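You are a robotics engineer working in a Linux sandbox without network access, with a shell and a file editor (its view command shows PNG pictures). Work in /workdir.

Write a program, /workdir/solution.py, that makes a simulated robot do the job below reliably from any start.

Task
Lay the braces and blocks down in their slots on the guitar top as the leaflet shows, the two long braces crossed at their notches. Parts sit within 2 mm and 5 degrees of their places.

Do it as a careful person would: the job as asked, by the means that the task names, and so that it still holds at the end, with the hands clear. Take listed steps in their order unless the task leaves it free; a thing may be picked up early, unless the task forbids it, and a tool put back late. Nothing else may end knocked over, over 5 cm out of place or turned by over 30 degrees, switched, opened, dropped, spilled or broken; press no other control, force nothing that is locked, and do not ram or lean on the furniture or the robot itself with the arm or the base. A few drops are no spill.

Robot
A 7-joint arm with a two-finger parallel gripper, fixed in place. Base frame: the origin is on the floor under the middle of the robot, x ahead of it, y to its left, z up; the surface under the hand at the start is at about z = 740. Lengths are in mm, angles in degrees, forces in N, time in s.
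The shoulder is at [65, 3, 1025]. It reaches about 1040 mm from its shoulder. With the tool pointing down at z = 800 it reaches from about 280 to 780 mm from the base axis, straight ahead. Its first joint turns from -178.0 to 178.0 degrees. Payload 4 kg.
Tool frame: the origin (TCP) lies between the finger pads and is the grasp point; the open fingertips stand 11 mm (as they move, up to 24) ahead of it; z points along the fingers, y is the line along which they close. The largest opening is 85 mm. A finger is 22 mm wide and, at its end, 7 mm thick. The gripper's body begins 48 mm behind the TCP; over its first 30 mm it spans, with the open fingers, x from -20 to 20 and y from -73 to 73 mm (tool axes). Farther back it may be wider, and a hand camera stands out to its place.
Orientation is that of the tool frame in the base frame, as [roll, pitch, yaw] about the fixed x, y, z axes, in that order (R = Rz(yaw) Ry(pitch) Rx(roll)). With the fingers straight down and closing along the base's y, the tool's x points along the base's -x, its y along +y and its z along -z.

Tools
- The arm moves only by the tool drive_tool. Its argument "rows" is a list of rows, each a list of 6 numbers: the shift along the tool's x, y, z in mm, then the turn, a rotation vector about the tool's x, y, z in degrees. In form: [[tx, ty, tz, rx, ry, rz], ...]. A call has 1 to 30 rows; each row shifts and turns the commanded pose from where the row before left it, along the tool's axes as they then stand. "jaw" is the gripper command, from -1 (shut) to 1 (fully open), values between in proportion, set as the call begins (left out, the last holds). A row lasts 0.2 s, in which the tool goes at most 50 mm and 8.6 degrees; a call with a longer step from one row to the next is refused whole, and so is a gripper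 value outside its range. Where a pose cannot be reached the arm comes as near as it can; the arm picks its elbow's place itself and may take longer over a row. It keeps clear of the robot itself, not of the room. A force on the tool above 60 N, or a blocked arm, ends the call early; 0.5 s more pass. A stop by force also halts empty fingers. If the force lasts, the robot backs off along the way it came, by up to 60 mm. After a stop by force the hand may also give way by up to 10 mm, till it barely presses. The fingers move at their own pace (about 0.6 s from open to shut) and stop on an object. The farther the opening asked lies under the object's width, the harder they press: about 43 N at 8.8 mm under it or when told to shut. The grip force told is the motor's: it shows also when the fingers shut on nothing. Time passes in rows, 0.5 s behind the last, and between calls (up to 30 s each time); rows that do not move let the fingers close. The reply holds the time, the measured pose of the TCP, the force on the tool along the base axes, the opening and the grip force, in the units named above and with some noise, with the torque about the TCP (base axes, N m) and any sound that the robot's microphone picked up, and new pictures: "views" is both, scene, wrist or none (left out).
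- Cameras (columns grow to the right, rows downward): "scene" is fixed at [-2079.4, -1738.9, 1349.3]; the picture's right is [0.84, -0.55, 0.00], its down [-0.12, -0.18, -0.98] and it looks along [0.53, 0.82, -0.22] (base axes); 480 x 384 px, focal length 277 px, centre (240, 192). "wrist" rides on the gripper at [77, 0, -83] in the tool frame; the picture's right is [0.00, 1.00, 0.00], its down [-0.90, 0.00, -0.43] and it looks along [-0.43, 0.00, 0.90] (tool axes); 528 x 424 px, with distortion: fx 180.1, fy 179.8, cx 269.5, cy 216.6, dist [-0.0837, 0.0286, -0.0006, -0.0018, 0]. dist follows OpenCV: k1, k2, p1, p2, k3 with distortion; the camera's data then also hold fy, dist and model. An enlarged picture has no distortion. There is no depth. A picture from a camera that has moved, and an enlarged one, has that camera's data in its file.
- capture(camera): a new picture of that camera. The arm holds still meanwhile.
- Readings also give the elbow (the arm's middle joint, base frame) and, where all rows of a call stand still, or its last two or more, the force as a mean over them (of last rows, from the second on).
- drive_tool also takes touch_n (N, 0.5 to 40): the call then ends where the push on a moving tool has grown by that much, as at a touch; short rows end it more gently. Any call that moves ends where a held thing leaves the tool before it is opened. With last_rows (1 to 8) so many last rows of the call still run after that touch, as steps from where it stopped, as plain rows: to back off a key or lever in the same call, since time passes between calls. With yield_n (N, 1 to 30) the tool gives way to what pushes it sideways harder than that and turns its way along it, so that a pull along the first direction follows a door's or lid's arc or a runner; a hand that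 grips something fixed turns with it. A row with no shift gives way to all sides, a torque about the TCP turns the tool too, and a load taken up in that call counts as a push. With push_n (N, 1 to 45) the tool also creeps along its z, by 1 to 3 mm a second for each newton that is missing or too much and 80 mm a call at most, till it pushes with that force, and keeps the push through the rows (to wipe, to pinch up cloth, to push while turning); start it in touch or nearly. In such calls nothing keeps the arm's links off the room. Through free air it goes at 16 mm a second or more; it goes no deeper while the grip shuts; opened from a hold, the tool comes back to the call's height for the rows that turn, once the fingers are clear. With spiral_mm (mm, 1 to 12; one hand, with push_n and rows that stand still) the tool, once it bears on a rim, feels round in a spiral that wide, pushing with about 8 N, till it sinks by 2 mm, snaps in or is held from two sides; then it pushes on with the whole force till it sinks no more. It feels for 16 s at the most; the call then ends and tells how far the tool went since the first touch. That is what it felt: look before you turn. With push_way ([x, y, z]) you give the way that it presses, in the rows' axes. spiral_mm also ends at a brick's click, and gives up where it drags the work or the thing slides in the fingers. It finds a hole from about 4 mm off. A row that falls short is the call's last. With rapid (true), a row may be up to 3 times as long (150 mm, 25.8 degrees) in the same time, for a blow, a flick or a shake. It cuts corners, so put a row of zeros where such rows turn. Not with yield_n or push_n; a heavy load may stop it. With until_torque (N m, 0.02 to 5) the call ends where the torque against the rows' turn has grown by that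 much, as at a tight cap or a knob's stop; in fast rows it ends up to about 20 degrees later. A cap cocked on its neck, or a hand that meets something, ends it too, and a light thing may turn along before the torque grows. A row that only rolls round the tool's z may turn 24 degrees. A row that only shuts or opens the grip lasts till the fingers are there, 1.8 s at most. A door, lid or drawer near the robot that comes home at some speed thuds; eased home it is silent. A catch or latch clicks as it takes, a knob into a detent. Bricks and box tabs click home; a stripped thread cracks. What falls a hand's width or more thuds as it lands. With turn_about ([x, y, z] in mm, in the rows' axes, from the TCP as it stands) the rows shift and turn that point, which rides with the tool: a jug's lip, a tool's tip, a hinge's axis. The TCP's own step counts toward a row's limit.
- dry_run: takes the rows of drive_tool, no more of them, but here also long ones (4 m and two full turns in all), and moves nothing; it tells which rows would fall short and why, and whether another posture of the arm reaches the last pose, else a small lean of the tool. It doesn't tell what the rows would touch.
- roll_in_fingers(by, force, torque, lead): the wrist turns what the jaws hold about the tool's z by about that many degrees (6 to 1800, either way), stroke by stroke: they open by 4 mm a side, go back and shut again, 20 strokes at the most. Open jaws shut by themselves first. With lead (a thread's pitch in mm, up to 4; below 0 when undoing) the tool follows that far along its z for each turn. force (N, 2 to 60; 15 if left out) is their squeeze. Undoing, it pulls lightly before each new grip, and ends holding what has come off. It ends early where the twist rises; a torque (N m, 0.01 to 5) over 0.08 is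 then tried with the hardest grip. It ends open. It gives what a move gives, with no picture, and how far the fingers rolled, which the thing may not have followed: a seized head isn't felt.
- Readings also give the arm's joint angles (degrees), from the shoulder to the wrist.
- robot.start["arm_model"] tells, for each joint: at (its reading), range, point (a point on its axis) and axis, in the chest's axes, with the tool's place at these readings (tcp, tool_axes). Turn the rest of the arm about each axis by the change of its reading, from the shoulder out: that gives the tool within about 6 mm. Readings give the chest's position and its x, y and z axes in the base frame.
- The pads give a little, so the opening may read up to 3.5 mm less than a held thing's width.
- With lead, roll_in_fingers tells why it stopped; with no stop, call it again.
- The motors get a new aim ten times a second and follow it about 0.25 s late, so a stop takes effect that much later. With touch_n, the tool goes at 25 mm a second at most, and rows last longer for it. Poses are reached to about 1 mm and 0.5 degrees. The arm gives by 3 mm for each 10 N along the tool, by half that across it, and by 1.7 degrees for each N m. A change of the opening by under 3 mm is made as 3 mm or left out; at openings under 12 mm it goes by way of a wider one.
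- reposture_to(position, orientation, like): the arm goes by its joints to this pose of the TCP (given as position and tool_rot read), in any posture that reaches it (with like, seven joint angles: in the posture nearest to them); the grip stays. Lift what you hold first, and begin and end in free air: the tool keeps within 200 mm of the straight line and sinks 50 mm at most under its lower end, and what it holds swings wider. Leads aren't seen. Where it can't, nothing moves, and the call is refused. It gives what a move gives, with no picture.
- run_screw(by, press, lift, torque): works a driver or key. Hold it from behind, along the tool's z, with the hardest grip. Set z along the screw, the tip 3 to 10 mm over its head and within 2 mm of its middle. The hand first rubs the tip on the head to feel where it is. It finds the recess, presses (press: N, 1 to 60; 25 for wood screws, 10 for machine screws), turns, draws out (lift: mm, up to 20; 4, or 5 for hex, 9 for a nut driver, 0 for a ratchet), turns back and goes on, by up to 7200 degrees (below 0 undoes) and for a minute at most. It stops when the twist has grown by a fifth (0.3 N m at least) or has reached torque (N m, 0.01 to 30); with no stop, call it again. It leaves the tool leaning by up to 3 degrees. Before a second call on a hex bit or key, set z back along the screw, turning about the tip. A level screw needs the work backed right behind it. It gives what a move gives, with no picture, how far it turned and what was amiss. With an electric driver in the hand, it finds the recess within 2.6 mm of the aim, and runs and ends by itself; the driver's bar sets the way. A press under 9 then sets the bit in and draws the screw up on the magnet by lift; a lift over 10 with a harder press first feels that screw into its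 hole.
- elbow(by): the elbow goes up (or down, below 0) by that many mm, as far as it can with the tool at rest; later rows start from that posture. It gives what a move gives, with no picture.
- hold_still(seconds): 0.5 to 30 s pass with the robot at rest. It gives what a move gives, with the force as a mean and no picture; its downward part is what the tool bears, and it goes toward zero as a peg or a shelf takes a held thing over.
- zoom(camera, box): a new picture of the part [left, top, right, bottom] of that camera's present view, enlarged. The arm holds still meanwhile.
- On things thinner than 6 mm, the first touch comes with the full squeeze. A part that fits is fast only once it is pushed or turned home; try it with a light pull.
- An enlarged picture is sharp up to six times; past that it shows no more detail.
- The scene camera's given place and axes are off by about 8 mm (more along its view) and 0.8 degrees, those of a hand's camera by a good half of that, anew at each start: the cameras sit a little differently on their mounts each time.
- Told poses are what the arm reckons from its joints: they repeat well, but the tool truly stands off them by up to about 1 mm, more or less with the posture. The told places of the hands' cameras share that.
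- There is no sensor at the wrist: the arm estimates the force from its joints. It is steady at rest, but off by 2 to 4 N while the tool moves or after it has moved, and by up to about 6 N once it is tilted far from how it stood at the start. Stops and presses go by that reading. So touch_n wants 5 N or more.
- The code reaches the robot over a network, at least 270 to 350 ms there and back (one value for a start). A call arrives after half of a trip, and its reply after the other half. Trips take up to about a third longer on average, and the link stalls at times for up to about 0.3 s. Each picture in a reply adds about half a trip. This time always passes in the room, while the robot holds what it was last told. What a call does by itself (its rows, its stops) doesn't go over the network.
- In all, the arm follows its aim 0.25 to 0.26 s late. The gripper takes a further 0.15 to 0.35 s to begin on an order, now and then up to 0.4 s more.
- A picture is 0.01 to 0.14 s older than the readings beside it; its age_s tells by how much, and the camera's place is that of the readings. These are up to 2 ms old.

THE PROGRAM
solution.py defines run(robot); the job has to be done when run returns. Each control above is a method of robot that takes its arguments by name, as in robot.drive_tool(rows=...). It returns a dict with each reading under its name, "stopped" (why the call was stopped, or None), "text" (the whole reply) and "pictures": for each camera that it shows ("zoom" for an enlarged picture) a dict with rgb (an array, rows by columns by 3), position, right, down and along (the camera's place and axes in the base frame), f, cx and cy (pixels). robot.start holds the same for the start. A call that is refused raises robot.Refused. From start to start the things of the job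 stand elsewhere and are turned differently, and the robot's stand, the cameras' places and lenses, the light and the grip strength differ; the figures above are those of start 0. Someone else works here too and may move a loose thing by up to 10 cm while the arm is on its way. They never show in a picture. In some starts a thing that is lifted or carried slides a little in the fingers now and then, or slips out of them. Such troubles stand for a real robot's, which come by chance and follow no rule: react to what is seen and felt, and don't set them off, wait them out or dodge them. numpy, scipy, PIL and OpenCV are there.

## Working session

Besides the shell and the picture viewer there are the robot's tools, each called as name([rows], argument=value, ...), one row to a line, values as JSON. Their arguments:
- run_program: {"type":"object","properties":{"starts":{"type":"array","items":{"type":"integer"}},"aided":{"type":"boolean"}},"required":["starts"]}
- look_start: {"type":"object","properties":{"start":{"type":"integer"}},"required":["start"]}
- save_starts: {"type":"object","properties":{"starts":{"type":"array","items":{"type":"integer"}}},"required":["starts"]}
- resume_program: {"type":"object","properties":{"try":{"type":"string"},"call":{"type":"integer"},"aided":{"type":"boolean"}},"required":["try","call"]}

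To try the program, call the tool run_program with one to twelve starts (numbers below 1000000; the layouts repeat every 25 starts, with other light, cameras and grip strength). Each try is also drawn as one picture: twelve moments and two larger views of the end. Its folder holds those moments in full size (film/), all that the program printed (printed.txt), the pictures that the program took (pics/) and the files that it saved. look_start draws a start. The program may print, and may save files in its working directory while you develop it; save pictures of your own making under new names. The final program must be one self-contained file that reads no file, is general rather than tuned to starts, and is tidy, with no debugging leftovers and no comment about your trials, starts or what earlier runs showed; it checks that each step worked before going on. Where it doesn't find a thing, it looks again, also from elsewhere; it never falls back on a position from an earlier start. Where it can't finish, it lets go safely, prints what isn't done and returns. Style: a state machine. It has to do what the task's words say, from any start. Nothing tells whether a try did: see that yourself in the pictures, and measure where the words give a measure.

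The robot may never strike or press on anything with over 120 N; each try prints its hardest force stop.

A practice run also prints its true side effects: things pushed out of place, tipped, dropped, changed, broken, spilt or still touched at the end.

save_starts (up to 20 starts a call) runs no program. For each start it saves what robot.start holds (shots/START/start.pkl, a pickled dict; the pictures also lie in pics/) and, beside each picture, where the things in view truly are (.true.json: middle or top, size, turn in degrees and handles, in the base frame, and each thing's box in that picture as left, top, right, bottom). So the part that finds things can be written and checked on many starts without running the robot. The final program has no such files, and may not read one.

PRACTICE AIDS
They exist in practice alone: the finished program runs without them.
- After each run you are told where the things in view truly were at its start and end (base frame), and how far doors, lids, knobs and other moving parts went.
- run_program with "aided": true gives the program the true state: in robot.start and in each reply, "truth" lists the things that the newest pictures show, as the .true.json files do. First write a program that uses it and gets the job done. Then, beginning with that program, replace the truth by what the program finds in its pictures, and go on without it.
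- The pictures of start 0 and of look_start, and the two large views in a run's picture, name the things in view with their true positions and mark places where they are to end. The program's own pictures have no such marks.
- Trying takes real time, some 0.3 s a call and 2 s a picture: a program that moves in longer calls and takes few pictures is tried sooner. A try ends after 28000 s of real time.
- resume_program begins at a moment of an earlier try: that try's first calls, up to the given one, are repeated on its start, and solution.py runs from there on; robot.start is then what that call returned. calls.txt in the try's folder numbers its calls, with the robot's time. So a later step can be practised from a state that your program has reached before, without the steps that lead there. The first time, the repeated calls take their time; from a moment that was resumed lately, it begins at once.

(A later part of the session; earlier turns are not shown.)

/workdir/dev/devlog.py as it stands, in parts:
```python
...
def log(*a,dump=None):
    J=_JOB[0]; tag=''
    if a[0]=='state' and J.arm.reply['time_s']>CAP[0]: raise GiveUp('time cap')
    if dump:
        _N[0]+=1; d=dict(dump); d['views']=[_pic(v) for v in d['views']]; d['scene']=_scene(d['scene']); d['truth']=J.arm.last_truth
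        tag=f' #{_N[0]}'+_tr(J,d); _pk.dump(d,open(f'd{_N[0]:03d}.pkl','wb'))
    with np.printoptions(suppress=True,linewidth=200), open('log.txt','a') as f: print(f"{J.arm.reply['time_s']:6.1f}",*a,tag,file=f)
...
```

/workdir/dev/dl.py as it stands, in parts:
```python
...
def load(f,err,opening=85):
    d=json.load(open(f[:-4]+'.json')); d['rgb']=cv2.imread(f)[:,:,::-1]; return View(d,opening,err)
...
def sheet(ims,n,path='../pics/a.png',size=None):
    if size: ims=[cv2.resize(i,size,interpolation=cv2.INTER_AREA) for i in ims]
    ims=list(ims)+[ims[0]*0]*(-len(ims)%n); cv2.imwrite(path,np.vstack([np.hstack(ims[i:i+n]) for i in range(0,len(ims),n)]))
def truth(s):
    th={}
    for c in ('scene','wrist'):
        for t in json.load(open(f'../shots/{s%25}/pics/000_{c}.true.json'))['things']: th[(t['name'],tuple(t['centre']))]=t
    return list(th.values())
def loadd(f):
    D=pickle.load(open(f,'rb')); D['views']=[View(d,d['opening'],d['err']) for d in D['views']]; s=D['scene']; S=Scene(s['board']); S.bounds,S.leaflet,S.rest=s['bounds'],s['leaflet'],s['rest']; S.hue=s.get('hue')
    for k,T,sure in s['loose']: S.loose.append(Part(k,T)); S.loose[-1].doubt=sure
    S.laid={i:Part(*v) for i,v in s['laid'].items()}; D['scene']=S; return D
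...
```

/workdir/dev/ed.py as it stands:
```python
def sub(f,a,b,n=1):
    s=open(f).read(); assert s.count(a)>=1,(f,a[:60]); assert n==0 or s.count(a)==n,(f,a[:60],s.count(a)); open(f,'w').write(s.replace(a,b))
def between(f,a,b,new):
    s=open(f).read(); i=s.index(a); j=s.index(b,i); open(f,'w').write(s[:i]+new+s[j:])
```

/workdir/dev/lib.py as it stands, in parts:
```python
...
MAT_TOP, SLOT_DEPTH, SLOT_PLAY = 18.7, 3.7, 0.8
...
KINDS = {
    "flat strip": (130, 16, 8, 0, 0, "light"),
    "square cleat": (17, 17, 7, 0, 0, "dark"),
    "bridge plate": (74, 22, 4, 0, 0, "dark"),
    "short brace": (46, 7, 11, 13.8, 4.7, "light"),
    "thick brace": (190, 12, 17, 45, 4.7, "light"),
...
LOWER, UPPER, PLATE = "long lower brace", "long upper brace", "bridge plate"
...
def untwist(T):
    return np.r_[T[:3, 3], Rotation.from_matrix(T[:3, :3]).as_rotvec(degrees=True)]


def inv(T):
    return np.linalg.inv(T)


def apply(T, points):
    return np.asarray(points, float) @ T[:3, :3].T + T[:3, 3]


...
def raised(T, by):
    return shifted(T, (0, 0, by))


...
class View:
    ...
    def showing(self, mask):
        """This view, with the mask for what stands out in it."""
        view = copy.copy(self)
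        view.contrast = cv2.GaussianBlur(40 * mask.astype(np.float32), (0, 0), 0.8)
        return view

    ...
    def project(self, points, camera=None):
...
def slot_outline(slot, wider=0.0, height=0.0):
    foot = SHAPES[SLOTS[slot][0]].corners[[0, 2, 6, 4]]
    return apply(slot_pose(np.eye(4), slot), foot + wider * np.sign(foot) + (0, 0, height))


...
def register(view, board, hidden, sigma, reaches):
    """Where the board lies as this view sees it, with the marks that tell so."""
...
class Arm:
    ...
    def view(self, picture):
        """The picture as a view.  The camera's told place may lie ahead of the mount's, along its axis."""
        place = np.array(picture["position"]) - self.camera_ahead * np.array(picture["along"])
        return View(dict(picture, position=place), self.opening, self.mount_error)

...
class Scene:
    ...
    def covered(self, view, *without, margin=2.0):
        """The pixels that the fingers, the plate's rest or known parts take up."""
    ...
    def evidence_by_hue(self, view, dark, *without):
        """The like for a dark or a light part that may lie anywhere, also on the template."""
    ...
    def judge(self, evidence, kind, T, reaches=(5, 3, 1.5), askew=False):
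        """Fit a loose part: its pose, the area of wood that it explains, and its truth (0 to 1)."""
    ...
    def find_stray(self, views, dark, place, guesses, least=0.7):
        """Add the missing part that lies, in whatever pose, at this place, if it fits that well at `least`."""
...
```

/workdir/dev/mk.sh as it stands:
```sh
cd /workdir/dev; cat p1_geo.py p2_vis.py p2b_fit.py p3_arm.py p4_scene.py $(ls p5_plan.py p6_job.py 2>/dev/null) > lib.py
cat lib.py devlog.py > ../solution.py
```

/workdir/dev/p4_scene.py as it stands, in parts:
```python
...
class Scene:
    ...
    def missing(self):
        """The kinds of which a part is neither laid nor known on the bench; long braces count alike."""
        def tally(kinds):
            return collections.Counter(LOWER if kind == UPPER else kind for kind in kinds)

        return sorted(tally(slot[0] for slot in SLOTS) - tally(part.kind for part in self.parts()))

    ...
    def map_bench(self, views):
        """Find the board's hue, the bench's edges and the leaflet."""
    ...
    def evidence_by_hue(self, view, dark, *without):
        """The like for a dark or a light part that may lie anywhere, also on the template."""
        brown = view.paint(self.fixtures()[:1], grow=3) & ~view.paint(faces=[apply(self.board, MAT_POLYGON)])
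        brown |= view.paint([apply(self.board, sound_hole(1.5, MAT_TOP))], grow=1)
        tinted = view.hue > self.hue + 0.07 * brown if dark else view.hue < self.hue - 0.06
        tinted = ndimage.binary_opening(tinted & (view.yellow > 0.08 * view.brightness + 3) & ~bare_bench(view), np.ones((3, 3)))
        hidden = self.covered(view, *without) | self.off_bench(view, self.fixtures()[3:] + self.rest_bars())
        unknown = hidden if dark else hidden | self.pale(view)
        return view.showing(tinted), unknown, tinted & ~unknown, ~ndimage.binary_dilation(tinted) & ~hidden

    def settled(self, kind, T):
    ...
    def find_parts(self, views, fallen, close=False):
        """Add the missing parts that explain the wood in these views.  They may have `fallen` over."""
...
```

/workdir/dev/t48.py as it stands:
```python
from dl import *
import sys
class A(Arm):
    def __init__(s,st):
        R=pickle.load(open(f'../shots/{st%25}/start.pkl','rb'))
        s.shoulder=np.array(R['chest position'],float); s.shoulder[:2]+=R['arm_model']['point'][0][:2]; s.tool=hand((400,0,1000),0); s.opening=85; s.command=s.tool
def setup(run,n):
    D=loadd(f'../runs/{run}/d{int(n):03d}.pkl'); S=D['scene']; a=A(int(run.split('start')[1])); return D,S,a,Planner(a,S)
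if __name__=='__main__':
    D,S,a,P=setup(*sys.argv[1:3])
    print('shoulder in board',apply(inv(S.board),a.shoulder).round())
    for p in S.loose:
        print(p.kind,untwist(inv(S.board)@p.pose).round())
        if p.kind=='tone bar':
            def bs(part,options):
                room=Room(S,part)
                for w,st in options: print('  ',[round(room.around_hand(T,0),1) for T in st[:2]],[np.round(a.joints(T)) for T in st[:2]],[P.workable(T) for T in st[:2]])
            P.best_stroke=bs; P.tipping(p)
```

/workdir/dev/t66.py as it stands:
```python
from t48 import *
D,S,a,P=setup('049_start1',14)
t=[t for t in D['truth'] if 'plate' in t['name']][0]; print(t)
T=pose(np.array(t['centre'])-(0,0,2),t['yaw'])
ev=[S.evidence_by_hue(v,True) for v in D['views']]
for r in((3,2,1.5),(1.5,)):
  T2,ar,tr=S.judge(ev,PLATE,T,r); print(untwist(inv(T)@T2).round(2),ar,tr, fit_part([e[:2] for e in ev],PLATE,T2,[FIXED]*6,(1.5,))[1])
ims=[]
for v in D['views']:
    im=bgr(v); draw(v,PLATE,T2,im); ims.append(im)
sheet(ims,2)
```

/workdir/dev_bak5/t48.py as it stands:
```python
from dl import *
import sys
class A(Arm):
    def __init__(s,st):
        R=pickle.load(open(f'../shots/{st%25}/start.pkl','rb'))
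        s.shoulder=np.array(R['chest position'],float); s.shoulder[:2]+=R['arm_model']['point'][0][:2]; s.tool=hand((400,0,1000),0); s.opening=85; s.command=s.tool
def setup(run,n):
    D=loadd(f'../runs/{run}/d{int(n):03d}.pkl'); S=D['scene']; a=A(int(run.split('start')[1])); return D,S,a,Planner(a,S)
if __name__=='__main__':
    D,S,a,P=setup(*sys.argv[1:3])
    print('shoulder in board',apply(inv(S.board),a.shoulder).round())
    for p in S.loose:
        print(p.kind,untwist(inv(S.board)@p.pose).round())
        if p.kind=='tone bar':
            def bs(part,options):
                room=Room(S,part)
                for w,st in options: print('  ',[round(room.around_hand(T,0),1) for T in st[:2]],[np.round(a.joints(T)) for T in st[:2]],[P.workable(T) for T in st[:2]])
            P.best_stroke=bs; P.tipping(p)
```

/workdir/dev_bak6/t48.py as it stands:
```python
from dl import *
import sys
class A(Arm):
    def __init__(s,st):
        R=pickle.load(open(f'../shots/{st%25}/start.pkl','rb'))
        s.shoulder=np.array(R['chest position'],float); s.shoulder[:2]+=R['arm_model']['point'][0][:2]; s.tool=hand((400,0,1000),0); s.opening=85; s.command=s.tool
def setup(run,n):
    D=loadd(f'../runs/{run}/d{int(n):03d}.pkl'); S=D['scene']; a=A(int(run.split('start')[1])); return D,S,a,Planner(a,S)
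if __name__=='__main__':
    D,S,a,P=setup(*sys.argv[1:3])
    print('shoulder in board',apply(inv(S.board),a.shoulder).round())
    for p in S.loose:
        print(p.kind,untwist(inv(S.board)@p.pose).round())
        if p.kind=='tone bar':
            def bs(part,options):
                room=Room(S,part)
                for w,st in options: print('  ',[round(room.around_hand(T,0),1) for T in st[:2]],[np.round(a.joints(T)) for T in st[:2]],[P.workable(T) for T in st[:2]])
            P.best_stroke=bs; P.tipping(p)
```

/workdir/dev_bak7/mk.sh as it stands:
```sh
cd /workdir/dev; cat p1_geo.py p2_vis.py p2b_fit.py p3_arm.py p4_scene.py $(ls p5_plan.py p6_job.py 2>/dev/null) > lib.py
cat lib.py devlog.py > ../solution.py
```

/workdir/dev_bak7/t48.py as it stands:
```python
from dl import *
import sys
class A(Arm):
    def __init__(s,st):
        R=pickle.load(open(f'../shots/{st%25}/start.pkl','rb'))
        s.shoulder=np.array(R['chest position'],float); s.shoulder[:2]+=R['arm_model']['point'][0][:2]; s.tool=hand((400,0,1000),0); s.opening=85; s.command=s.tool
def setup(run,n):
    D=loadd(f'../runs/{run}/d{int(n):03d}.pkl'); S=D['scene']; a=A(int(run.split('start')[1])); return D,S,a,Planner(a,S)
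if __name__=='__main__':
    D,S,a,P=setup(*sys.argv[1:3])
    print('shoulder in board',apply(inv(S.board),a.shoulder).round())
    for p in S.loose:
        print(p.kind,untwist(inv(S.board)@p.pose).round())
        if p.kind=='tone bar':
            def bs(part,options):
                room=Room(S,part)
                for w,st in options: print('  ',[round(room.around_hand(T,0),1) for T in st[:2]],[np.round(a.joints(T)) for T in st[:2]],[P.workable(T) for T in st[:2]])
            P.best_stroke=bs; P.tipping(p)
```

View /workdir/pics/a.png

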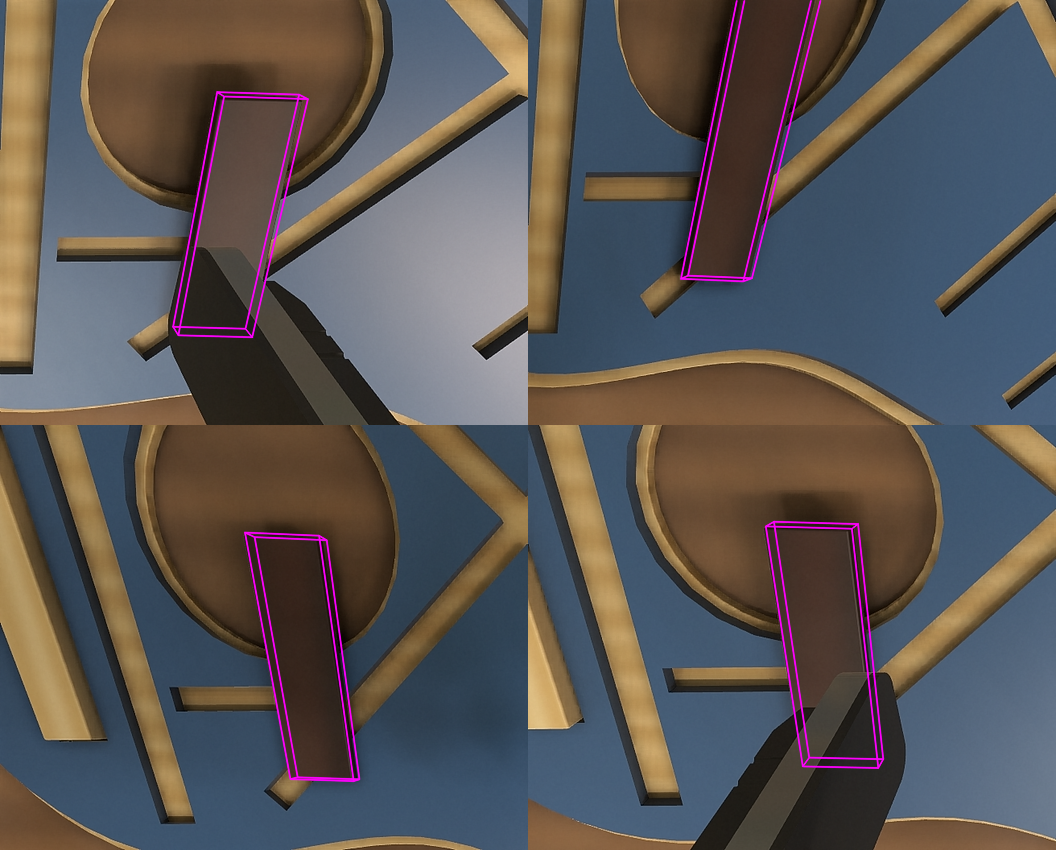

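```bash
cd /workdir/dev; awk '$1>200 && $1<241' ../runs/049_start1/log.txt | grep " reg\| at " | cut -c1-220; cat >> t66.py <<'E'
ims=[]
for v in D['views']:
    im=bgr(v)
    for s in range(16): cv2.polylines(im,[np.rint(v.project(apply(S.board,slot_outline(s,SLOT_PLAY,SLOT_DEPTH)))*16).astype(np.int32)],True,(0,255,0),1,cv2.LINE_AA,4)
    ims.append(im); print(apply(inv(S.board),v.eye).round(), v.focal)
    b,m=register(v,S.board,S.covered(v),(3,3,3,1,1,1),(2.5,1.5,1)); print(untwist(inv(S.board)@b).round(2),len(m[0]),m[3])
for z in (-2,-1,0,1,2):
    T2,ar,tr=S.judge(ev,PLATE,raised(T,z),(3,2,1.5)); print(z,untwist(inv(T)@T2).round(2),ar,tr)
T2,ar,tr=S.judge(ev,PLATE,T,(3,2,1.5),askew=True); print(untwist(inv(T)@T2).round(2),ar,tr)
sheet(ims,2)
E
python3 t66.py
```

```text
 205.1    at [-1, 0, 3, 132, -4, 27, 8] 
 205.1    reg [-0.08 -0.31  0.    0.    0.   -0.01] 1030 0.97 
 210.2    at [-23, 25, -12, 104, -10, 58, 118] 
 210.2    reg [ 0.02  0.29  0.   -0.   -0.   -0.  ] 993 0.97 
 214.2    at [15, 28, 6, 111, -4, 41, 44] 
 214.2    reg [-0.26  0.15 -0.    0.    0.    0.01] 607 0.82 
 219.1    at [8, 32, 34, 111, -25, 45, -10] 
 219.1    reg [-0.21  0.21 -0.   -0.    0.    0.02] 728 0.95 
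 223.1    at [51, 35, 64, 107, -19, 58, -82] 
 223.1    reg [ 0.01 -0.01 -0.    0.    0.   -0.  ] 1005 0.97 
 231.4    at [39, 26, 21, 120, -13, 29, -10] 
 231.4    reg [-0.3   0.43 -0.    0.   -0.    0.07] 92 0.69 
 234.5    at [68, 14, 29, 142, -5, 20, -36] 
 234.5    reg [-0.86 -0.15 -0.    0.    0.   -0.04] 164 0.76 
 237.8    at [4, 14, 18, 141, -19, 18, 30] 
 237.8    reg [-0.39 -0.57 -0.   -0.    0.   -0.07] 190 0.82 
 240.7    at [9, 23, 18, 125, -18, 26, 23] 
 240.7    reg [ 0.06 -0.55 -0.   -0.   -0.   -0.  ] 123 0.91 
{'name': 'bridge plate', 'centre': [411.0, 60.0, 760.0], 'size': [74.0, 22.0, 4.0], 'yaw': -2.0, 'tilt': 0, 'foot_top_z': [758.0, 763.0]}
[-0.89  0.75  0.    0.   -0.   -0.67] 7020.440556388442 0.5306039348836251 0.2793103448275862
[ 0.08  0.4   0.    0.   -0.   -0.32] 7539.871658862993 0.5874903517045232 0.339041095890411
[ 46. 170. 185.] [651.9 651.9]
[-0.13 -0.04 -0.33  0.18 -0.12 -0.04] 93 0.6888888888888889
[-118.  183.  185.] [420.3 420.3]
[ 0.12 -0.31 -0.95  0.1   0.08  0.04] 169 0.7681818181818182
[-54. -19. 184.] [455.8 455.8]
[-0.46 -0.23  2.86 -1.33 -0.22 -0.24] 189 0.8289473684210527
[ 46.  -7. 183.] [652.3 652.3]
[-0.11  0.11  2.48 -1.33  0.01 -0.03] 124 0.9117647058823529
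-2 [-0.08  0.93 -2.    0.   -0.    1.08] 7252.399039594374 0.5566964451939204
-1 [-0.34  1.22 -1.   -0.    0.   -0.01] 8748.321156479058 0.6964662067552604
0 [-0.89  0.75  0.    0.   -0.   -0.67] 7020.440556388442 0.5306039348836251
1 [-1.11  0.44  1.   -0.   -0.   -1.16] 8348.90051788093 0.6834800521907766
2 [-0.99  0.74  2.   -0.    0.   -0.43] 7596.297592915529 0.619583215827173
[-0.88  0.63 -0.59  9.44 -0.89 -0.26] 8905.625414325072 0.7189390480286704
```

View /workdir/pics/a.png

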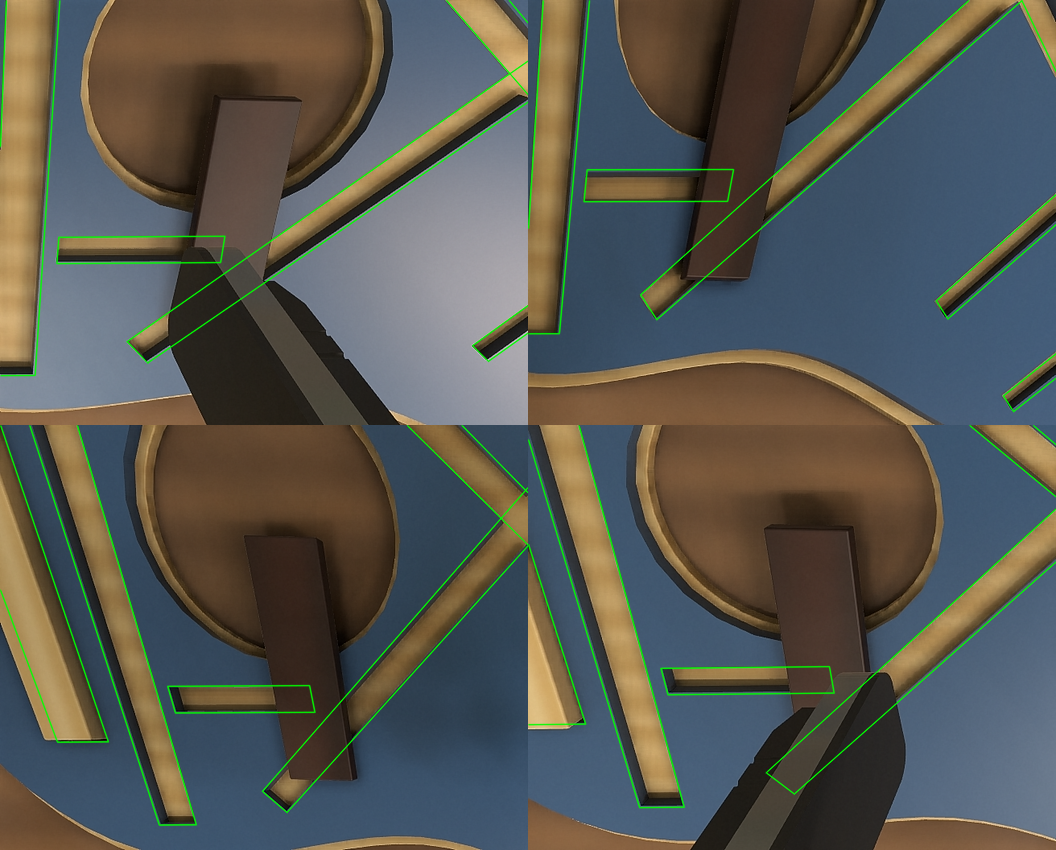

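```bash
cd /workdir/dev; sed -i 's/self.hue + 0.07 \* brown/self.hue + 0.05 * brown/' p4_scene.py; sh mk.sh; python3 t62.py 049_start1/; python3 t66.py | tail -6; python3 t62.py | grep -v "start11\|start12\|start17"
```

```text
Counter({'ok': 5}) time 1.1 1.4002609252929688
-2 [ 0.01  0.56 -2.    0.   -0.    0.08] 7647.846166140573 0.5720387267442383
-1 [-0.2   1.25 -1.   -0.   -0.    0.06] 9345.354018147047 0.7223215171687563
0 [-0.67  0.87 -0.   -0.   -0.   -0.12] 7849.981712799282 0.5840561906182863
1 [-0.86  0.7   1.   -0.   -0.   -0.93] 8664.24032130416 0.6773325272231749
2 [-0.76  0.85  2.   -0.    0.   -0.32] 8284.84782559258 0.6603392212425999
[-0.73  0.76 -0.55  7.58 -1.05  0.06] 9826.25691434153 0.7729243708520296
Counter({'ok': 86, 'none': 22, 'OFF': 11, 'MISS': 10}) time 2.0 7.863972902297974
OFF 047_start4/d006 [('thick ', 90)] e=4.0 tilt 32
```

```bash
cd /workdir/dev; cat > t66.py <<'E'
from t48 import *
import glob
F=[]
for f in sorted(glob.glob('../runs/0[3-9][0-9]_start*/log.txt')):
    if 'start16' in f: continue
    for l in open(f):
        if ' round ' in l and '#' in l: F.append(f[:-7]+'d%03d.pkl'%int(l.split('#')[1].split()[0]))
import lib; lib.log=lambda *a,**k:None
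for f in F:
    d=pickle.load(open(f,'rb'))
    if not d.get('dark') or 'guesses' not in d or not d['truth']: continue
    D=loadd(f); S=D['scene']
    if S.hue is None: continue
    k=len(S.loose); S.find_stray(D['views'],True,D['place'],D['guesses'])
    if len(S.loose)==k: continue
    p=S.loose.pop(); ev=[S.evidence_by_hue(v,True) for v in D['views']]; out=[]
    for g in (0,1,2,3):
        e2=[(v.showing(cv2.dilate((v.contrast>20).astype(np.uint8),cv2.getStructuringElement(2,(2*g+1,)*2))),*r) for v,*r in ev]
        T,ar,tr=S.judge(e2,p.kind,p.pose,(3,2,1.5),askew=True); out.append('%d/%.2f/%.0f'%(ar,tr,np.degrees(np.arccos(np.abs(T[2,:3]).max()))))
    print(f[8:-4],p.kind,out,[round(v.focal[0]) for v in D['views']])
E
python3 t66.py
```

```text
030_start20/d016 bridge plate ['11736/0.91/5', '12528/0.93/1', '14130/0.95/9', '13526/0.94/7'] [669, 389, 376, 678]
030_start20/d018 bridge plate ['9924/0.84/1', '10337/0.86/5', '11556/0.90/2', '13121/0.90/0'] [665, 389, 376, 673]
030_start21/d079 tail block ['19959/0.99/1', '22050/0.99/0', '20767/0.97/1', '19102/0.96/2'] [692, 406, 375, 712]
030_start21/d091 neck block ['22290/0.99/10', '23205/0.98/9', '22973/0.97/8', '21368/0.97/7'] [697, 406, 376, 713]
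030_start22/d085 tail block ['18533/0.99/1', '19004/0.98/1', '17902/0.98/0', '15596/0.87/1'] [721, 427, 414, 726]
049_start1/d014 bridge plate ['9913/0.80/7', '11152/0.91/3', '13099/0.94/1', '12239/0.94/2'] [652, 420, 456, 652]
049_start1/d016 bridge plate ['10281/0.83/10', '10685/0.85/4', '13252/0.94/2', '12425/0.94/2'] [651, 418, 454, 652]
049_start1/d018 bridge plate ['11336/0.87/7', '12164/0.93/2', '14490/0.94/2', '13425/0.94/2'] [652, 418, 425, 648]
049_start1/d020 bridge plate ['10404/0.99/5', '11157/0.98/3', '10700/0.95/2', '10197/0.92/0'] [647, 409, 436, 652]
049_start11/d012 square cleat ['2495/0.93/16', '2303/0.92/15', '1996/0.80/10', '1872/0.74/9'] [532, 374, 430, 527]
049_start11/d014 square cleat ['2464/0.94/16', '2283/0.94/14', '2010/0.83/9', '1831/0.73/8'] [535, 374, 425, 531]
049_start11/d016 square cleat ['2331/0.93/20', '2246/0.93/16', '1752/0.71/11', '1665/0.67/9'] [532, 376, 432, 529]
049_start19/d012 square cleat ['3564/0.97/6', '3564/0.96/3', '2847/0.92/2', '2545/0.83/5'] [497, 406, 394, 505]
```

```bash
cd /workdir/dev; cat > e9.py <<'E'
from ed import *
sub('p4_scene.py',"""        return view.showing(tinted), unknown, tinted & ~unknown, ~ndimage.binary_dilation(tinted) & ~hidden
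""","""        grown = ndimage.binary_dilation(tinted)
        return view.showing(grown if dark else tinted), unknown, tinted & ~unknown, ~grown & ~hidden
""")
E
python3 e9.py; sh mk.sh; cat > t68.py <<'E'
from dl import *
import sys,time,lib,os
from multiprocessing import Pool
lib.log=lambda *a,**k:None
def one(f):
    D=loadd(f); S=D['scene']; st=int(f.split('start')[1].split('/')[0])
    if len(D['views'])!=8 or S.laid: return None
    S.loose=[]; S.rest=None; t0=time.time(); S.map_bench(D['views']); S.find_parts(D['views'],fallen=False)
    T=[t for t in truth(st) if t['name'] in KINDS]; bad=[]
    for p in S.loose:
        c=[t for t in T if KINDS[t['name']][:3]==KINDS[p.kind][:3]]
        e=min([np.linalg.norm(np.array(t['centre'])-p.middle) for t in c]+[999])
        if e>3: bad.append((p.kind,round(e)))
    return f[8:-9],len(S.loose),S.missing(),bad,round(time.time()-t0)
if __name__=='__main__':
    F={}
    for f in sorted(glob.glob('../runs/0[3-9][0-9]_start*/d001.pkl')): 
        l=open(f[:-8]+'log.txt').read()
        if ' found ' in l and l.split(' found ')[1].split('\n')[0].endswith('#1'): F[f.split('start')[1]]=f
    with Pool(2) as p:
        for r in p.map(one,list(F.values()),1): print(r)
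E
python3 t68.py
```

```text
('049_start17', 16, [], [], 16)
('030_start18', 16, [], [], 16)
('049_start19', 16, [], [('flat strip', 999), ('short brace', 593), ('short brace', 641), ('short brace', 634), ('bridge plate', 999)], 15)
('049_start20', 16, [], [], 16)
('030_start21', 16, [], [('short brace', 177)], 16)
('051_start22', 16, [], [('short brace', 142), ('short brace', 242), ('flat strip', 999), ('bridge plate', 999)], 16)
('030_start23', 16, [], [('short brace', 579), ('thick brace', 999), ('flat strip', 999), ('short brace', 656), ('short brace', 579), ('short brace', 90), ('bridge plate', 999)], 15)
('031_start24', 16, [], [('flat strip', 999), ('short brace', 728), ('short brace', 727), ('short brace', 662), ('bridge plate', 999)], 16)
('032_start5', 16, [], [('flat strip', 999), ('short brace', 642), ('short brace', 605), ('short brace', 121), ('short brace', 652), ('bridge plate', 999)], 16)
('032_start7', 16, [], [('short brace', 68), ('square cleat', 999)], 15)
('049_start0', 16, [], [('short brace', 736), ('short brace', 715), ('tone bar', 191), ('tail block', 999), ('short brace', 747), ('square cleat', 999)], 15)
('049_start1', 16, [], [('flat strip', 999), ('thick brace', 999), ('short brace', 93), ('short brace', 80), ('bridge plate', 999)], 13)
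('049_start11', 16, [], [('short brace', 704), ('short brace', 671), ('thick brace', 999), ('flat strip', 999), ('short brace', 709), ('bridge plate', 999)], 13)
('049_start12', 16, [], [('short brace', 150)], 14)
('049_start13', 16, [], [('flat strip', 999), ('short brace', 95), ('bridge plate', 999)], 13)
('049_start2', 16, [], [], 12)
('051_start4', 16, [], [('short brace', 654), ('long lower brace', 4), ('long lower brace', 3), ('thick brace', 4), ('short brace', 695), ('flat strip', 999), ('short brace', 713), ('tone bar', 3), ('tail block', 3), ('neck block', 4), ('bridge plate', 999), ('short brace', 3), ('tone bar', 4), ('square cleat', 4)], 13)
('049_start15', 16, [], [('short brace', 677), ('short brace', 627), ('thick brace', 999), ('flat strip', 999), ('short brace', 670), ('bridge plate', 999)], 14)
('051_start16', 15, ['short brace'], [('long lower brace', 4), ('thick brace', 5), ('tone bar', 145), ('short brace', 4), ('tail block', 4), ('short brace', 4), ('short brace', 139), ('neck block', 4), ('tone bar', 5), ('long lower brace', 4), ('flat strip', 4), ('short brace', 4), ('square cleat', 4), ('short brace', 76), ('bridge plate', 4)], 13)
```

run_program(starts=[1,11,12,16,17,19,21,22,23,24], aided=true)

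```text
start 1: the program ran to its end; ended at 1162 s after 628 calls; force stops 0; side effects: none; picture: runs/053_start1/film.png
truly, at the start (base frame, mm): long lower brace middle [417.0, 249.0, 748.0], turned 5.0 degrees; long upper brace middle [426.0, -274.0, 748.0], turned 2.0 degrees; tone bar middle [471.0, -330.0, 747.0], turned -174.0 degrees; tone bar middle [400.0, -245.0, 747.0], turned -1.0 degrees; short brace middle [305.0, -361.0, 745.0], turned -22.0 degrees; short brace middle [581.0, -335.0, 745.0], turned 7.0 degrees; short brace middle [576.0, 297.0, 745.0], turned -17.0 degrees; short brace middle [652.0, -298.0, 745.0], turned 26.0 degrees; neck block middle [719.0, -399.0, 760.0], turned 155.0 degrees; tail block middle [393.0, -523.0, 760.0], turned -79.0 degrees; square cleat middle [521.0, -432.0, 743.0], turned 43.0 degrees; bracing leaflet middle [762.0, -45.0, 873.0], turned -84.0 degrees
truly, at the end (base frame, mm): long lower brace middle [463.0, -26.0, 763.0], turned -48.0 degrees; long upper brace middle [443.0, -26.0, 763.0], turned -132.0 degrees; thick brace middle [454.0, 120.0, 764.0], turned 180.0 degrees; tone bar middle [470.0, -127.0, 762.0], turned 156.0 degrees; tone bar middle [449.0, -162.0, 762.0], turned -24.0 degrees; short brace middle [401.0, 84.0, 760.0], turned 90.0 degrees; short brace middle [524.0, -39.0, 760.0], turned 42.0 degrees; short brace middle [382.0, -38.0, 760.0], turned -42.0 degrees; short brace middle [556.0, -77.0, 760.0], turned 42.0 degrees; short brace middle [350.0, -77.0, 760.0], turned -43.0 degrees; short brace middle [505.0, 84.0, 760.0], turned 90.0 degrees; flat strip middle [453.0, 144.0, 759.0], turned 0.0 degrees; neck block middle [452.0, 172.0, 775.0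], turned -180.0 degrees; tail block middle [452.0, -207.0, 775.0], turned 0.0 degrees; bridge plate middle [453.0, -80.0, 757.0], turned 0.0 degrees; square cleat middle [392.0, -181.0, 758.0], turned 45.0 degrees
All braces and blocks lie in their slots.

start 11: the program ran to its end; ended at 937 s after 525 calls; force stops 0; side effects: none; picture: runs/053_start11/film.png
truly, at the start (base frame, mm): long lower brace middle [120.0, 618.0, 748.0], turned 43.0 degrees; long upper brace middle [509.0, 230.0, 748.0], turned 47.0 degrees; tone bar middle [291.0, 151.0, 747.0], turned -42.0 degrees; tone bar middle [494.0, 16.0, 747.0], turned -160.0 degrees; short brace middle [501.0, 161.0, 745.0], turned 19.0 degrees; short brace middle [625.0, 205.0, 745.0], turned 54.0 degrees; short brace middle [549.0, 199.0, 745.0], turned 80.0 degrees; neck block middle [762.0, 236.0, 760.0], turned -43.0 degrees; tail block middle [558.0, 107.0, 760.0], turned 35.0 degrees; square cleat middle [451.0, 104.0, 743.0], turned -165.0 degrees
truly, at the end (base frame, mm): long lower brace middle [310.0, 415.0, 763.0], turned -3.0 degrees; long upper brace middle [296.0, 400.0, 763.0], turned -87.0 degrees; thick brace middle [200.0, 511.0, 764.0], turned 45.0 degrees; tone bar middle [396.0, 310.0, 762.0], turned 21.0 degrees; tone bar middle [387.0, 349.0, 762.0], turned -159.0 degrees; short brace middle [412.0, 445.0, 760.0], turned 87.0 degrees; short brace middle [188.0, 449.0, 760.0], turned 135.0 degrees; short brace middle [262.0, 523.0, 760.0], turned 135.0 degrees; short brace middle [262.0, 348.0, 760.0], turned 3.0 degrees; short brace middle [363.0, 449.0, 760.0], turned 87.0 degrees; short brace middle [267.0, 299.0, 760.0], turned 3.0 degrees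; flat strip middle [184.0, 528.0, 759.0], turned -135.0 degrees; neck block middle [163.0, 548.0, 775.0], turned 45.0 degrees; tail block middle [432.0, 281.0, 775.0], turned 45.0 degrees; bridge plate middle [341.0, 369.0, 757.0], turned 45.0 degrees; square cleat middle [369.0, 255.0, 758.0], turned 180.0 degrees
All braces and blocks lie in their slots.

start 12: the program ran to its end; ended at 1079 s after 590 calls; force stops 0; side effects: none; picture: runs/053_start12/film.png
truly, at the start (base frame, mm): long lower brace middle [140.0, 636.0, 748.0], turned 47.0 degrees; long upper brace middle [512.0, 195.0, 748.0], turned 48.0 degrees; thick brace middle [107.0, 672.0, 749.0], turned 47.0 degrees; tone bar middle [744.0, 210.0, 747.0], turned 172.0 degrees; tone bar middle [652.0, 384.0, 747.0], turned 111.0 degrees; short brace middle [444.0, 51.0, 745.0], turned 43.0 degrees; short brace middle [22.0, 675.0, 745.0], turned 63.0 degrees; short brace middle [76.0, 710.0, 745.0], turned 41.0 degrees; short brace middle [591.0, 213.0, 745.0], turned 62.0 degrees; short brace middle [152.0, 798.0, 745.0], turned 53.0 degrees; flat strip middle [60.0, 804.0, 744.0], turned -171.0 degrees; neck block middle [621.0, 100.0, 760.0], turned -119.0 degrees; tail block middle [626.0, 188.0, 760.0], turned -123.0 degrees; bridge plate middle [-51.0, 551.0, 752.0], turned 52.0 degrees; square cleat middle [487.0, -8.0, 743.0], turned -89.0 degrees; plate rest middle [-51.0, 551.0, 745.0], turned 52.0 degrees
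truly, at the end (base frame, mm): long lower brace middle [310.0, 415.0, 763.0], turned -3.0 degrees; long upper brace middle [296.0, 402.0, 763.0], turned -87.0 degrees; thick brace middle [200.0, 511.0, 764.0], turned 45.0 degrees; tone bar middle [387.0, 349.0, 762.0], turned -159.0 degrees; tone bar middle [396.0, 310.0, 762.0], turned -159.0 degrees; short brace middle [262.0, 523.0, 760.0], turned 135.0 degrees; short brace middle [188.0, 449.0, 760.0], turned 135.0 degrees; short brace middle [363.0, 450.0, 760.0], turned 87.0 degrees; short brace middle [412.0, 444.0, 760.0], turned -93.0 degrees; flat strip middle [183.0, 529.0, 759.0], turned -135.0 degrees; neck block middle [163.0, 548.0, 775.0], turned -135.0 degrees; tail block middle [431.0, 280.0, 775.0], turned -135.0 degrees; bridge plate middle [341.0, 369.0, 757.0], turned 45.0 degrees; square cleat middle [369.0, 255.0, 758.0], turned -90.0 degrees; bracing leaflet middle [504.0, 667.0, 873.0], turned -46.0 degrees; plate rest middle [-51.0, 551.0, 745.0], turned 52.0 degrees
All braces and blocks lie in their slots.

start 16: the program ran to its end; ended at 902 s after 501 calls; force stops 0; side effects: none; picture: runs/053_start16/film.png
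truly, at the start (base frame, mm): long lower brace middle [166.0, 531.0, 748.0], turned 43.0 degrees; long upper brace middle [538.0, 121.0, 748.0], turned 45.0 degrees; thick brace middle [176.0, 601.0, 749.0], turned 42.0 degrees; tone bar middle [636.0, -32.0, 747.0], turned -140.0 degrees; short brace middle [498.0, 18.0, 745.0], turned 69.0 degrees; short brace middle [570.0, 41.0, 745.0], turned 39.0 degrees; short brace middle [151.0, 636.0, 745.0], turned 51.0 degrees; short brace middle [287.0, 723.0, 745.0], turned 19.0 degrees; flat strip middle [55.0, 672.0, 744.0], turned -71.0 degrees; neck block middle [761.0, 299.0, 760.0], turned 179.0 degrees; tail block middle [607.0, 147.0, 760.0], turned 40.0 degrees; bridge plate middle [51.0, 488.0, 752.0], turned 38.0 degrees; square cleat middle [618.0, 262.0, 743.0], turned -56.0 degrees; plate rest middle [51.0, 488.0, 745.0], turned 38.0 degrees; bracing leaflet middle [551.0, 614.0, 873.0], turned -44.0 degrees
truly, at the end (base frame, mm): long lower brace middle [381.0, 344.0, 763.0], turned -3.0 degrees; long upper brace middle [367.0, 330.0, 763.0], turned -87.0 degrees; thick brace middle [271.0, 440.0, 764.0], turned 45.0 degrees; tone bar middle [466.0, 238.0, 762.0], turned -159.0 degrees; tone bar middle [458.0, 278.0, 762.0], turned -159.0 degrees; short brace middle [337.0, 229.0, 760.0], turned 3.0 degrees; short brace middle [332.0, 278.0, 760.0], turned 3.0 degrees; short brace middle [333.0, 452.0, 760.0], turned 135.0 degrees; short brace middle [259.0, 378.0, 760.0], turned 135.0 degrees; short brace middle [434.0, 379.0, 760.0], turned 87.0 degrees; short brace middle [483.0, 374.0, 760.0], turned 87.0 degrees; flat strip middle [253.0, 457.0, 759.0], turned -135.0 degrees; neck block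 middle [233.0, 477.0, 775.0], turned -135.0 degrees; tail block middle [502.0, 209.0, 775.0], turned 45.0 degrees; bridge plate middle [412.0, 299.0, 757.0], turned 45.0 degrees; square cleat middle [440.0, 183.0, 758.0], turned -180.0 degrees
All braces and blocks lie in their slots.

start 17: the program ran to its end; ended at 1307 s after 694 calls; force stops 0; side effects: none; picture: runs/053_start17/film.png
truly, at the start (base frame, mm): long lower brace middle [435.0, 311.0, 748.0], turned 1.0 degrees; long upper brace middle [434.0, -237.0, 748.0], turned 0.0 degrees; thick brace middle [496.0, 355.0, 749.0], turned 0.0 degrees; tone bar middle [465.0, -285.0, 747.0], turned 178.0 degrees; tone bar middle [748.0, -314.0, 747.0], turned 32.0 degrees; short brace middle [383.0, -332.0, 745.0], turned -10.0 degrees; short brace middle [427.0, 412.0, 745.0], turned -15.0 degrees; short brace middle [594.0, -281.0, 745.0], turned -22.0 degrees; short brace middle [509.0, 398.0, 745.0], turned 25.0 degrees; short brace middle [677.0, -216.0, 745.0], turned -6.0 degrees; short brace middle [605.0, 402.0, 745.0], turned 35.0 degrees; flat strip middle [528.0, 489.0, 744.0], turned 148.0 degrees; neck block middle [550.0, -380.0, 760.0], turned -164.0 degrees; tail block middle [458.0, -388.0, 760.0], turned -103.0 degrees; bridge plate middle [325.0, 385.0, 752.0], turned -11.0 degrees; square cleat middle [332.0, -312.0, 743.0], turned -68.0 degrees
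truly, at the end (base frame, mm): long lower brace middle [463.0, 24.0, 763.0], turned -48.0 degrees; long upper brace middle [443.0, 25.0, 763.0], turned -132.0 degrees; thick brace middle [453.0, 170.0, 764.0], turned 0.0 degrees; tone bar middle [470.0, -77.0, 762.0], turned 156.0 degrees; tone bar middle [448.0, -111.0, 762.0], turned -24.0 degrees; short brace middle [349.0, -27.0, 760.0], turned -42.0 degrees; short brace middle [556.0, -27.0, 760.0], turned 42.0 degrees; short brace middle [505.0, 134.0, 760.0], turned 90.0 degrees; short brace middle [524.0, 11.0, 760.0], turned 42.0 degrees; short brace middle [381.0, 11.0, 760.0], turned -42.0 degrees; short brace middle [401.0, 134.0, 760.0], turned 90.0 degrees; flat strip middle [453.0, 194.0, 759.0], turned 180.0 degrees; neck block middle [453.0, 222.0, 775.0], turned 179.0 degrees; tail block middle [452.0, -157.0, 775.0], turned 0.0 degrees; bridge plate middle [452.0, -30.0, 757.0], turned 0.0 degrees; square cleat middle [392.0, -131.0, 758.0], turned -45.0 degrees
All braces and blocks lie in their slots.

start 19: the program ran to its end; ended at 1725 s after 885 calls; force stops 0; side effects: none; picture: runs/053_start19/film.png
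truly, at the start (base frame, mm): long lower brace middle [202.0, 626.0, 748.0], turned 41.0 degrees; long upper brace middle [610.0, 239.0, 748.0], turned 54.0 degrees; thick brace middle [187.0, 673.0, 749.0], turned 45.0 degrees; tone bar middle [576.0, 27.0, 747.0], turned 69.0 degrees; tone bar middle [611.0, 454.0, 747.0], turned -50.0 degrees; short brace middle [557.0, 79.0, 745.0], turned 42.0 degrees; short brace middle [488.0, 187.0, 745.0], turned 40.0 degrees; short brace middle [671.0, 206.0, 745.0], turned 46.0 degrees; neck block middle [733.0, 192.0, 760.0], turned 139.0 degrees; tail block middle [644.0, 130.0, 760.0], turned 41.0 degrees; square cleat middle [714.0, 94.0, 743.0], turned 48.0 degrees
truly, at the end (base frame, mm): long lower brace middle [202.0, 626.0, 748.0], turned 41.0 degrees; long upper brace middle [610.0, 239.0, 748.0], turned 54.0 degrees; thick brace middle [187.0, 673.0, 749.0], turned 45.0 degrees; tone bar middle [576.0, 27.0, 747.0], turned 69.0 degrees; tone bar middle [611.0, 454.0, 747.0], turned -50.0 degrees; short brace middle [259.0, 449.0, 760.0], turned 135.0 degrees; short brace middle [222.0, 464.0, 758.0], turned 43.0 degrees; short brace middle [336.0, 299.0, 760.0], turned 3.0 degrees; short brace middle [332.0, 523.0, 760.0], turned 135.0 degrees; short brace middle [434.0, 450.0, 760.0], turned 87.0 degrees; short brace middle [333.0, 348.0, 760.0], turned 3.0 degrees; flat strip middle [254.0, 528.0, 759.0], turned 45.0 degrees; neck block middle [733.0, 192.0, 760.0], turned 139.0 degrees; tail block middle [644.0, 130.0, 760.0], turned 41.0 degrees; bridge plate middle [412.0, 370.0, 757.0], turned 46.0 degrees; square cleat middle [440.0, 254.0, 758.0], turned 0.0 degrees
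Not finished: time cap. Not laid: short brace, thick brace, tone bar, tone bar, long lower brace, long upper brace, tail block, neck block

start 21: the program ran to its end; ended at 865 s after 476 calls; force stops 0; side effects: none; picture: runs/053_start21/film.png
truly, at the start (base frame, mm): long lower brace middle [530.0, 337.0, 748.0], turned -2.0 degrees; long upper brace middle [496.0, -168.0, 748.0], turned -1.0 degrees; thick brace middle [548.0, 373.0, 749.0], turned 3.0 degrees; tone bar middle [370.0, -273.0, 747.0], turned -112.0 degrees; tone bar middle [674.0, -386.0, 747.0], turned 136.0 degrees; short brace middle [454.0, -215.0, 745.0], turned 22.0 degrees; short brace middle [342.0, 368.0, 745.0], turned -27.0 degrees; short brace middle [442.0, -263.0, 745.0], turned -34.0 degrees; short brace middle [567.0, 456.0, 745.0], turned 4.0 degrees; short brace middle [644.0, -209.0, 745.0], turned 3.0 degrees; flat strip middle [621.0, 575.0, 744.0], turned 13.0 degrees; neck block middle [710.0, -285.0, 760.0], turned 18.0 degrees; tail block middle [602.0, -307.0, 760.0], turned -172.0 degrees; bridge plate middle [367.0, 423.0, 752.0], turned 26.0 degrees; square cleat middle [475.0, -306.0, 743.0], turned -51.0 degrees; plate rest middle [367.0, 423.0, 745.0], turned 26.0 degrees
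truly, at the end (base frame, mm): long lower brace middle [513.0, 74.0, 763.0], turned -48.0 degrees; long upper brace middle [492.0, 74.0, 763.0], turned -132.0 degrees; thick brace middle [502.0, 220.0, 764.0], turned 0.0 degrees; tone bar middle [498.0, -61.0, 762.0], turned -24.0 degrees; tone bar middle [520.0, -27.0, 762.0], turned 156.0 degrees; short brace middle [574.0, 61.0, 760.0], turned 42.0 degrees; short brace middle [399.0, 23.0, 760.0], turned -42.0 degrees; short brace middle [451.0, 185.0, 760.0], turned 90.0 degrees; short brace middle [431.0, 61.0, 760.0], turned -42.0 degrees; short brace middle [555.0, 184.0, 760.0], turned 90.0 degrees; short brace middle [605.0, 23.0, 760.0], turned 42.0 degrees; flat strip middle [503.0, 244.0, 759.0], turned 0.0 degrees; neck block middle [504.0, 272.0, 775.0], turned 0.0 degrees; tail block middle [504.0, -107.0, 775.0], turned -180.0 degrees; bridge plate middle [503.0, 20.0, 757.0], turned 0.0 degrees; square cleat middle [441.0, -81.0, 758.0], turned -45.0 degrees
All braces and blocks lie in their slots.

start 22: the program ran to its end; ended at 915 s after 505 calls; force stops 0; side effects: none; picture: runs/053_start22/film.png
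truly, at the start (base frame, mm): long lower brace middle [556.0, 287.0, 748.0], turned 0.0 degrees; long upper brace middle [477.0, -245.0, 748.0], turned -7.0 degrees; thick brace middle [577.0, 347.0, 749.0], turned -3.0 degrees; tone bar middle [372.0, -195.0, 747.0], turned -2.0 degrees; tone bar middle [400.0, -481.0, 747.0], turned 9.0 degrees; short brace middle [422.0, -301.0, 745.0], turned 10.0 degrees; short brace middle [466.0, -341.0, 745.0], turned -8.0 degrees; short brace middle [684.0, -341.0, 745.0], turned -14.0 degrees; short brace middle [635.0, 415.0, 745.0], turned 35.0 degrees; neck block middle [751.0, -399.0, 760.0], turned -147.0 degrees; tail block middle [512.0, -446.0, 760.0], turned -67.0 degrees; square cleat middle [636.0, -366.0, 743.0], turned -2.0 degrees; bracing leaflet middle [826.0, -62.0, 873.0], turned -78.0 degrees
truly, at the end (base frame, mm): long lower brace middle [513.0, 24.0, 763.0], turned -48.0 degrees; long upper brace middle [493.0, 24.0, 763.0], turned -132.0 degrees; thick brace middle [502.0, 170.0, 764.0], turned 0.0 degrees; tone bar middle [498.0, -111.0, 762.0], turned -24.0 degrees; tone bar middle [521.0, -77.0, 762.0], turned -24.0 degrees; short brace middle [400.0, -27.0, 760.0], turned -42.0 degrees; short brace middle [606.0, -27.0, 760.0], turned 43.0 degrees; short brace middle [574.0, 11.0, 760.0], turned 42.0 degrees; short brace middle [432.0, 12.0, 760.0], turned -42.0 degrees; short brace middle [555.0, 135.0, 760.0], turned 90.0 degrees; short brace middle [451.0, 134.0, 760.0], turned 90.0 degrees; flat strip middle [503.0, 194.0, 759.0], turned 0.0 degrees; neck block middle [503.0, 222.0, 775.0], turned 180.0 degrees; tail block middle [503.0, -157.0, 775.0], turned 0.0 degrees; bridge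 plate middle [502.0, -30.0, 757.0], turned 0.0 degrees; square cleat middle [441.0, -131.0, 758.0], turned -45.0 degrees
All braces and blocks lie in their slots.

start 23: the program ran to its end; ended at 946 s after 499 calls; force stops 0; side effects: none; picture: runs/053_start23/film.png
truly, at the start (base frame, mm): long lower brace middle [263.0, 592.0, 748.0], turned 45.0 degrees; long upper brace middle [627.0, 203.0, 748.0], turned 46.0 degrees; tone bar middle [480.0, 75.0, 747.0], turned 156.0 degrees; tone bar middle [820.0, 189.0, 747.0], turned -124.0 degrees; short brace middle [653.0, 89.0, 745.0], turned 25.0 degrees; short brace middle [669.0, 296.0, 745.0], turned 44.0 degrees; neck block middle [751.0, 24.0, 760.0], turned 59.0 degrees; tail block middle [659.0, 32.0, 760.0], turned -126.0 degrees; square cleat middle [584.0, 35.0, 743.0], turned 46.0 degrees
truly, at the end (base frame, mm): long lower brace middle [416.0, 379.0, 763.0], turned -3.0 degrees; long upper brace middle [402.0, 366.0, 763.0], turned -87.0 degrees; thick brace middle [306.0, 476.0, 764.0], turned 45.0 degrees; tone bar middle [493.0, 314.0, 762.0], turned -159.0 degrees; tone bar middle [502.0, 274.0, 762.0], turned -159.0 degrees; short brace middle [518.0, 410.0, 760.0], turned 87.0 degrees; short brace middle [294.0, 414.0, 760.0], turned 135.0 degrees; short brace middle [469.0, 414.0, 760.0], turned 87.0 degrees; short brace middle [368.0, 488.0, 760.0], turned 135.0 degrees; flat strip middle [289.0, 492.0, 759.0], turned -135.0 degrees; neck block middle [269.0, 513.0, 775.0], turned 46.0 degrees; tail block middle [537.0, 245.0, 775.0], turned -134.0 degrees; bridge plate middle [448.0, 335.0, 757.0], turned 45.0 degrees; square cleat middle [474.0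, 220.0, 758.0], turned 0.0 degrees; bracing leaflet middle [688.0, 579.0, 873.0], turned -35.0 degrees
All braces and blocks lie in their slots.

start 24: the program ran to its end; ended at 920 s after 511 calls; force stops 0; side effects: none; picture: runs/053_start24/film.png
truly, at the start (base frame, mm): long lower brace middle [177.0, 602.0, 748.0], turned 43.0 degrees; long upper brace middle [539.0, 169.0, 748.0], turned 51.0 degrees; thick brace middle [184.0, 681.0, 749.0], turned 44.0 degrees; tone bar middle [596.0, 12.0, 747.0], turned 90.0 degrees; tone bar middle [702.0, 412.0, 747.0], turned -30.0 degrees; short brace middle [570.0, 79.0, 745.0], turned 43.0 degrees; short brace middle [610.0, 176.0, 745.0], turned 49.0 degrees; short brace middle [730.0, 307.0, 745.0], turned 24.0 degrees; neck block middle [718.0, 119.0, 760.0], turned 166.0 degrees; tail block middle [623.0, 133.0, 760.0], turned 29.0 degrees; square cleat middle [728.0, 45.0, 743.0], turned -18.0 degrees
truly, at the end (base frame, mm): long lower brace middle [345.0, 380.0, 763.0], turned -3.0 degrees; long upper brace middle [331.0, 365.0, 763.0], turned -87.0 degrees; thick brace middle [236.0, 476.0, 764.0], turned 45.0 degrees; tone bar middle [423.0, 314.0, 762.0], turned 21.0 degrees; tone bar middle [431.0, 274.0, 762.0], turned 21.0 degrees; short brace middle [398.0, 414.0, 760.0], turned 87.0 degrees; short brace middle [297.0, 487.0, 760.0], turned 135.0 degrees; short brace middle [448.0, 409.0, 760.0], turned 86.0 degrees; short brace middle [224.0, 414.0, 760.0], turned 135.0 degrees; flat strip middle [218.0, 493.0, 759.0], turned 45.0 degrees; neck block middle [199.0, 513.0, 775.0], turned -135.0 degrees; tail block middle [466.0, 244.0, 775.0], turned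 45.0 degrees; bridge plate middle [377.0, 334.0, 757.0], turned 45.0 degrees; square cleat middle [404.0, 219.0, 758.0], turned 0.0 degrees; bracing leaflet middle [516.0, 655.0, 873.0], turned -41.0 degrees; plate rest middle [0.0, 512.0, 745.0], turned 60.0 degrees
All braces and blocks lie in their slots.
```

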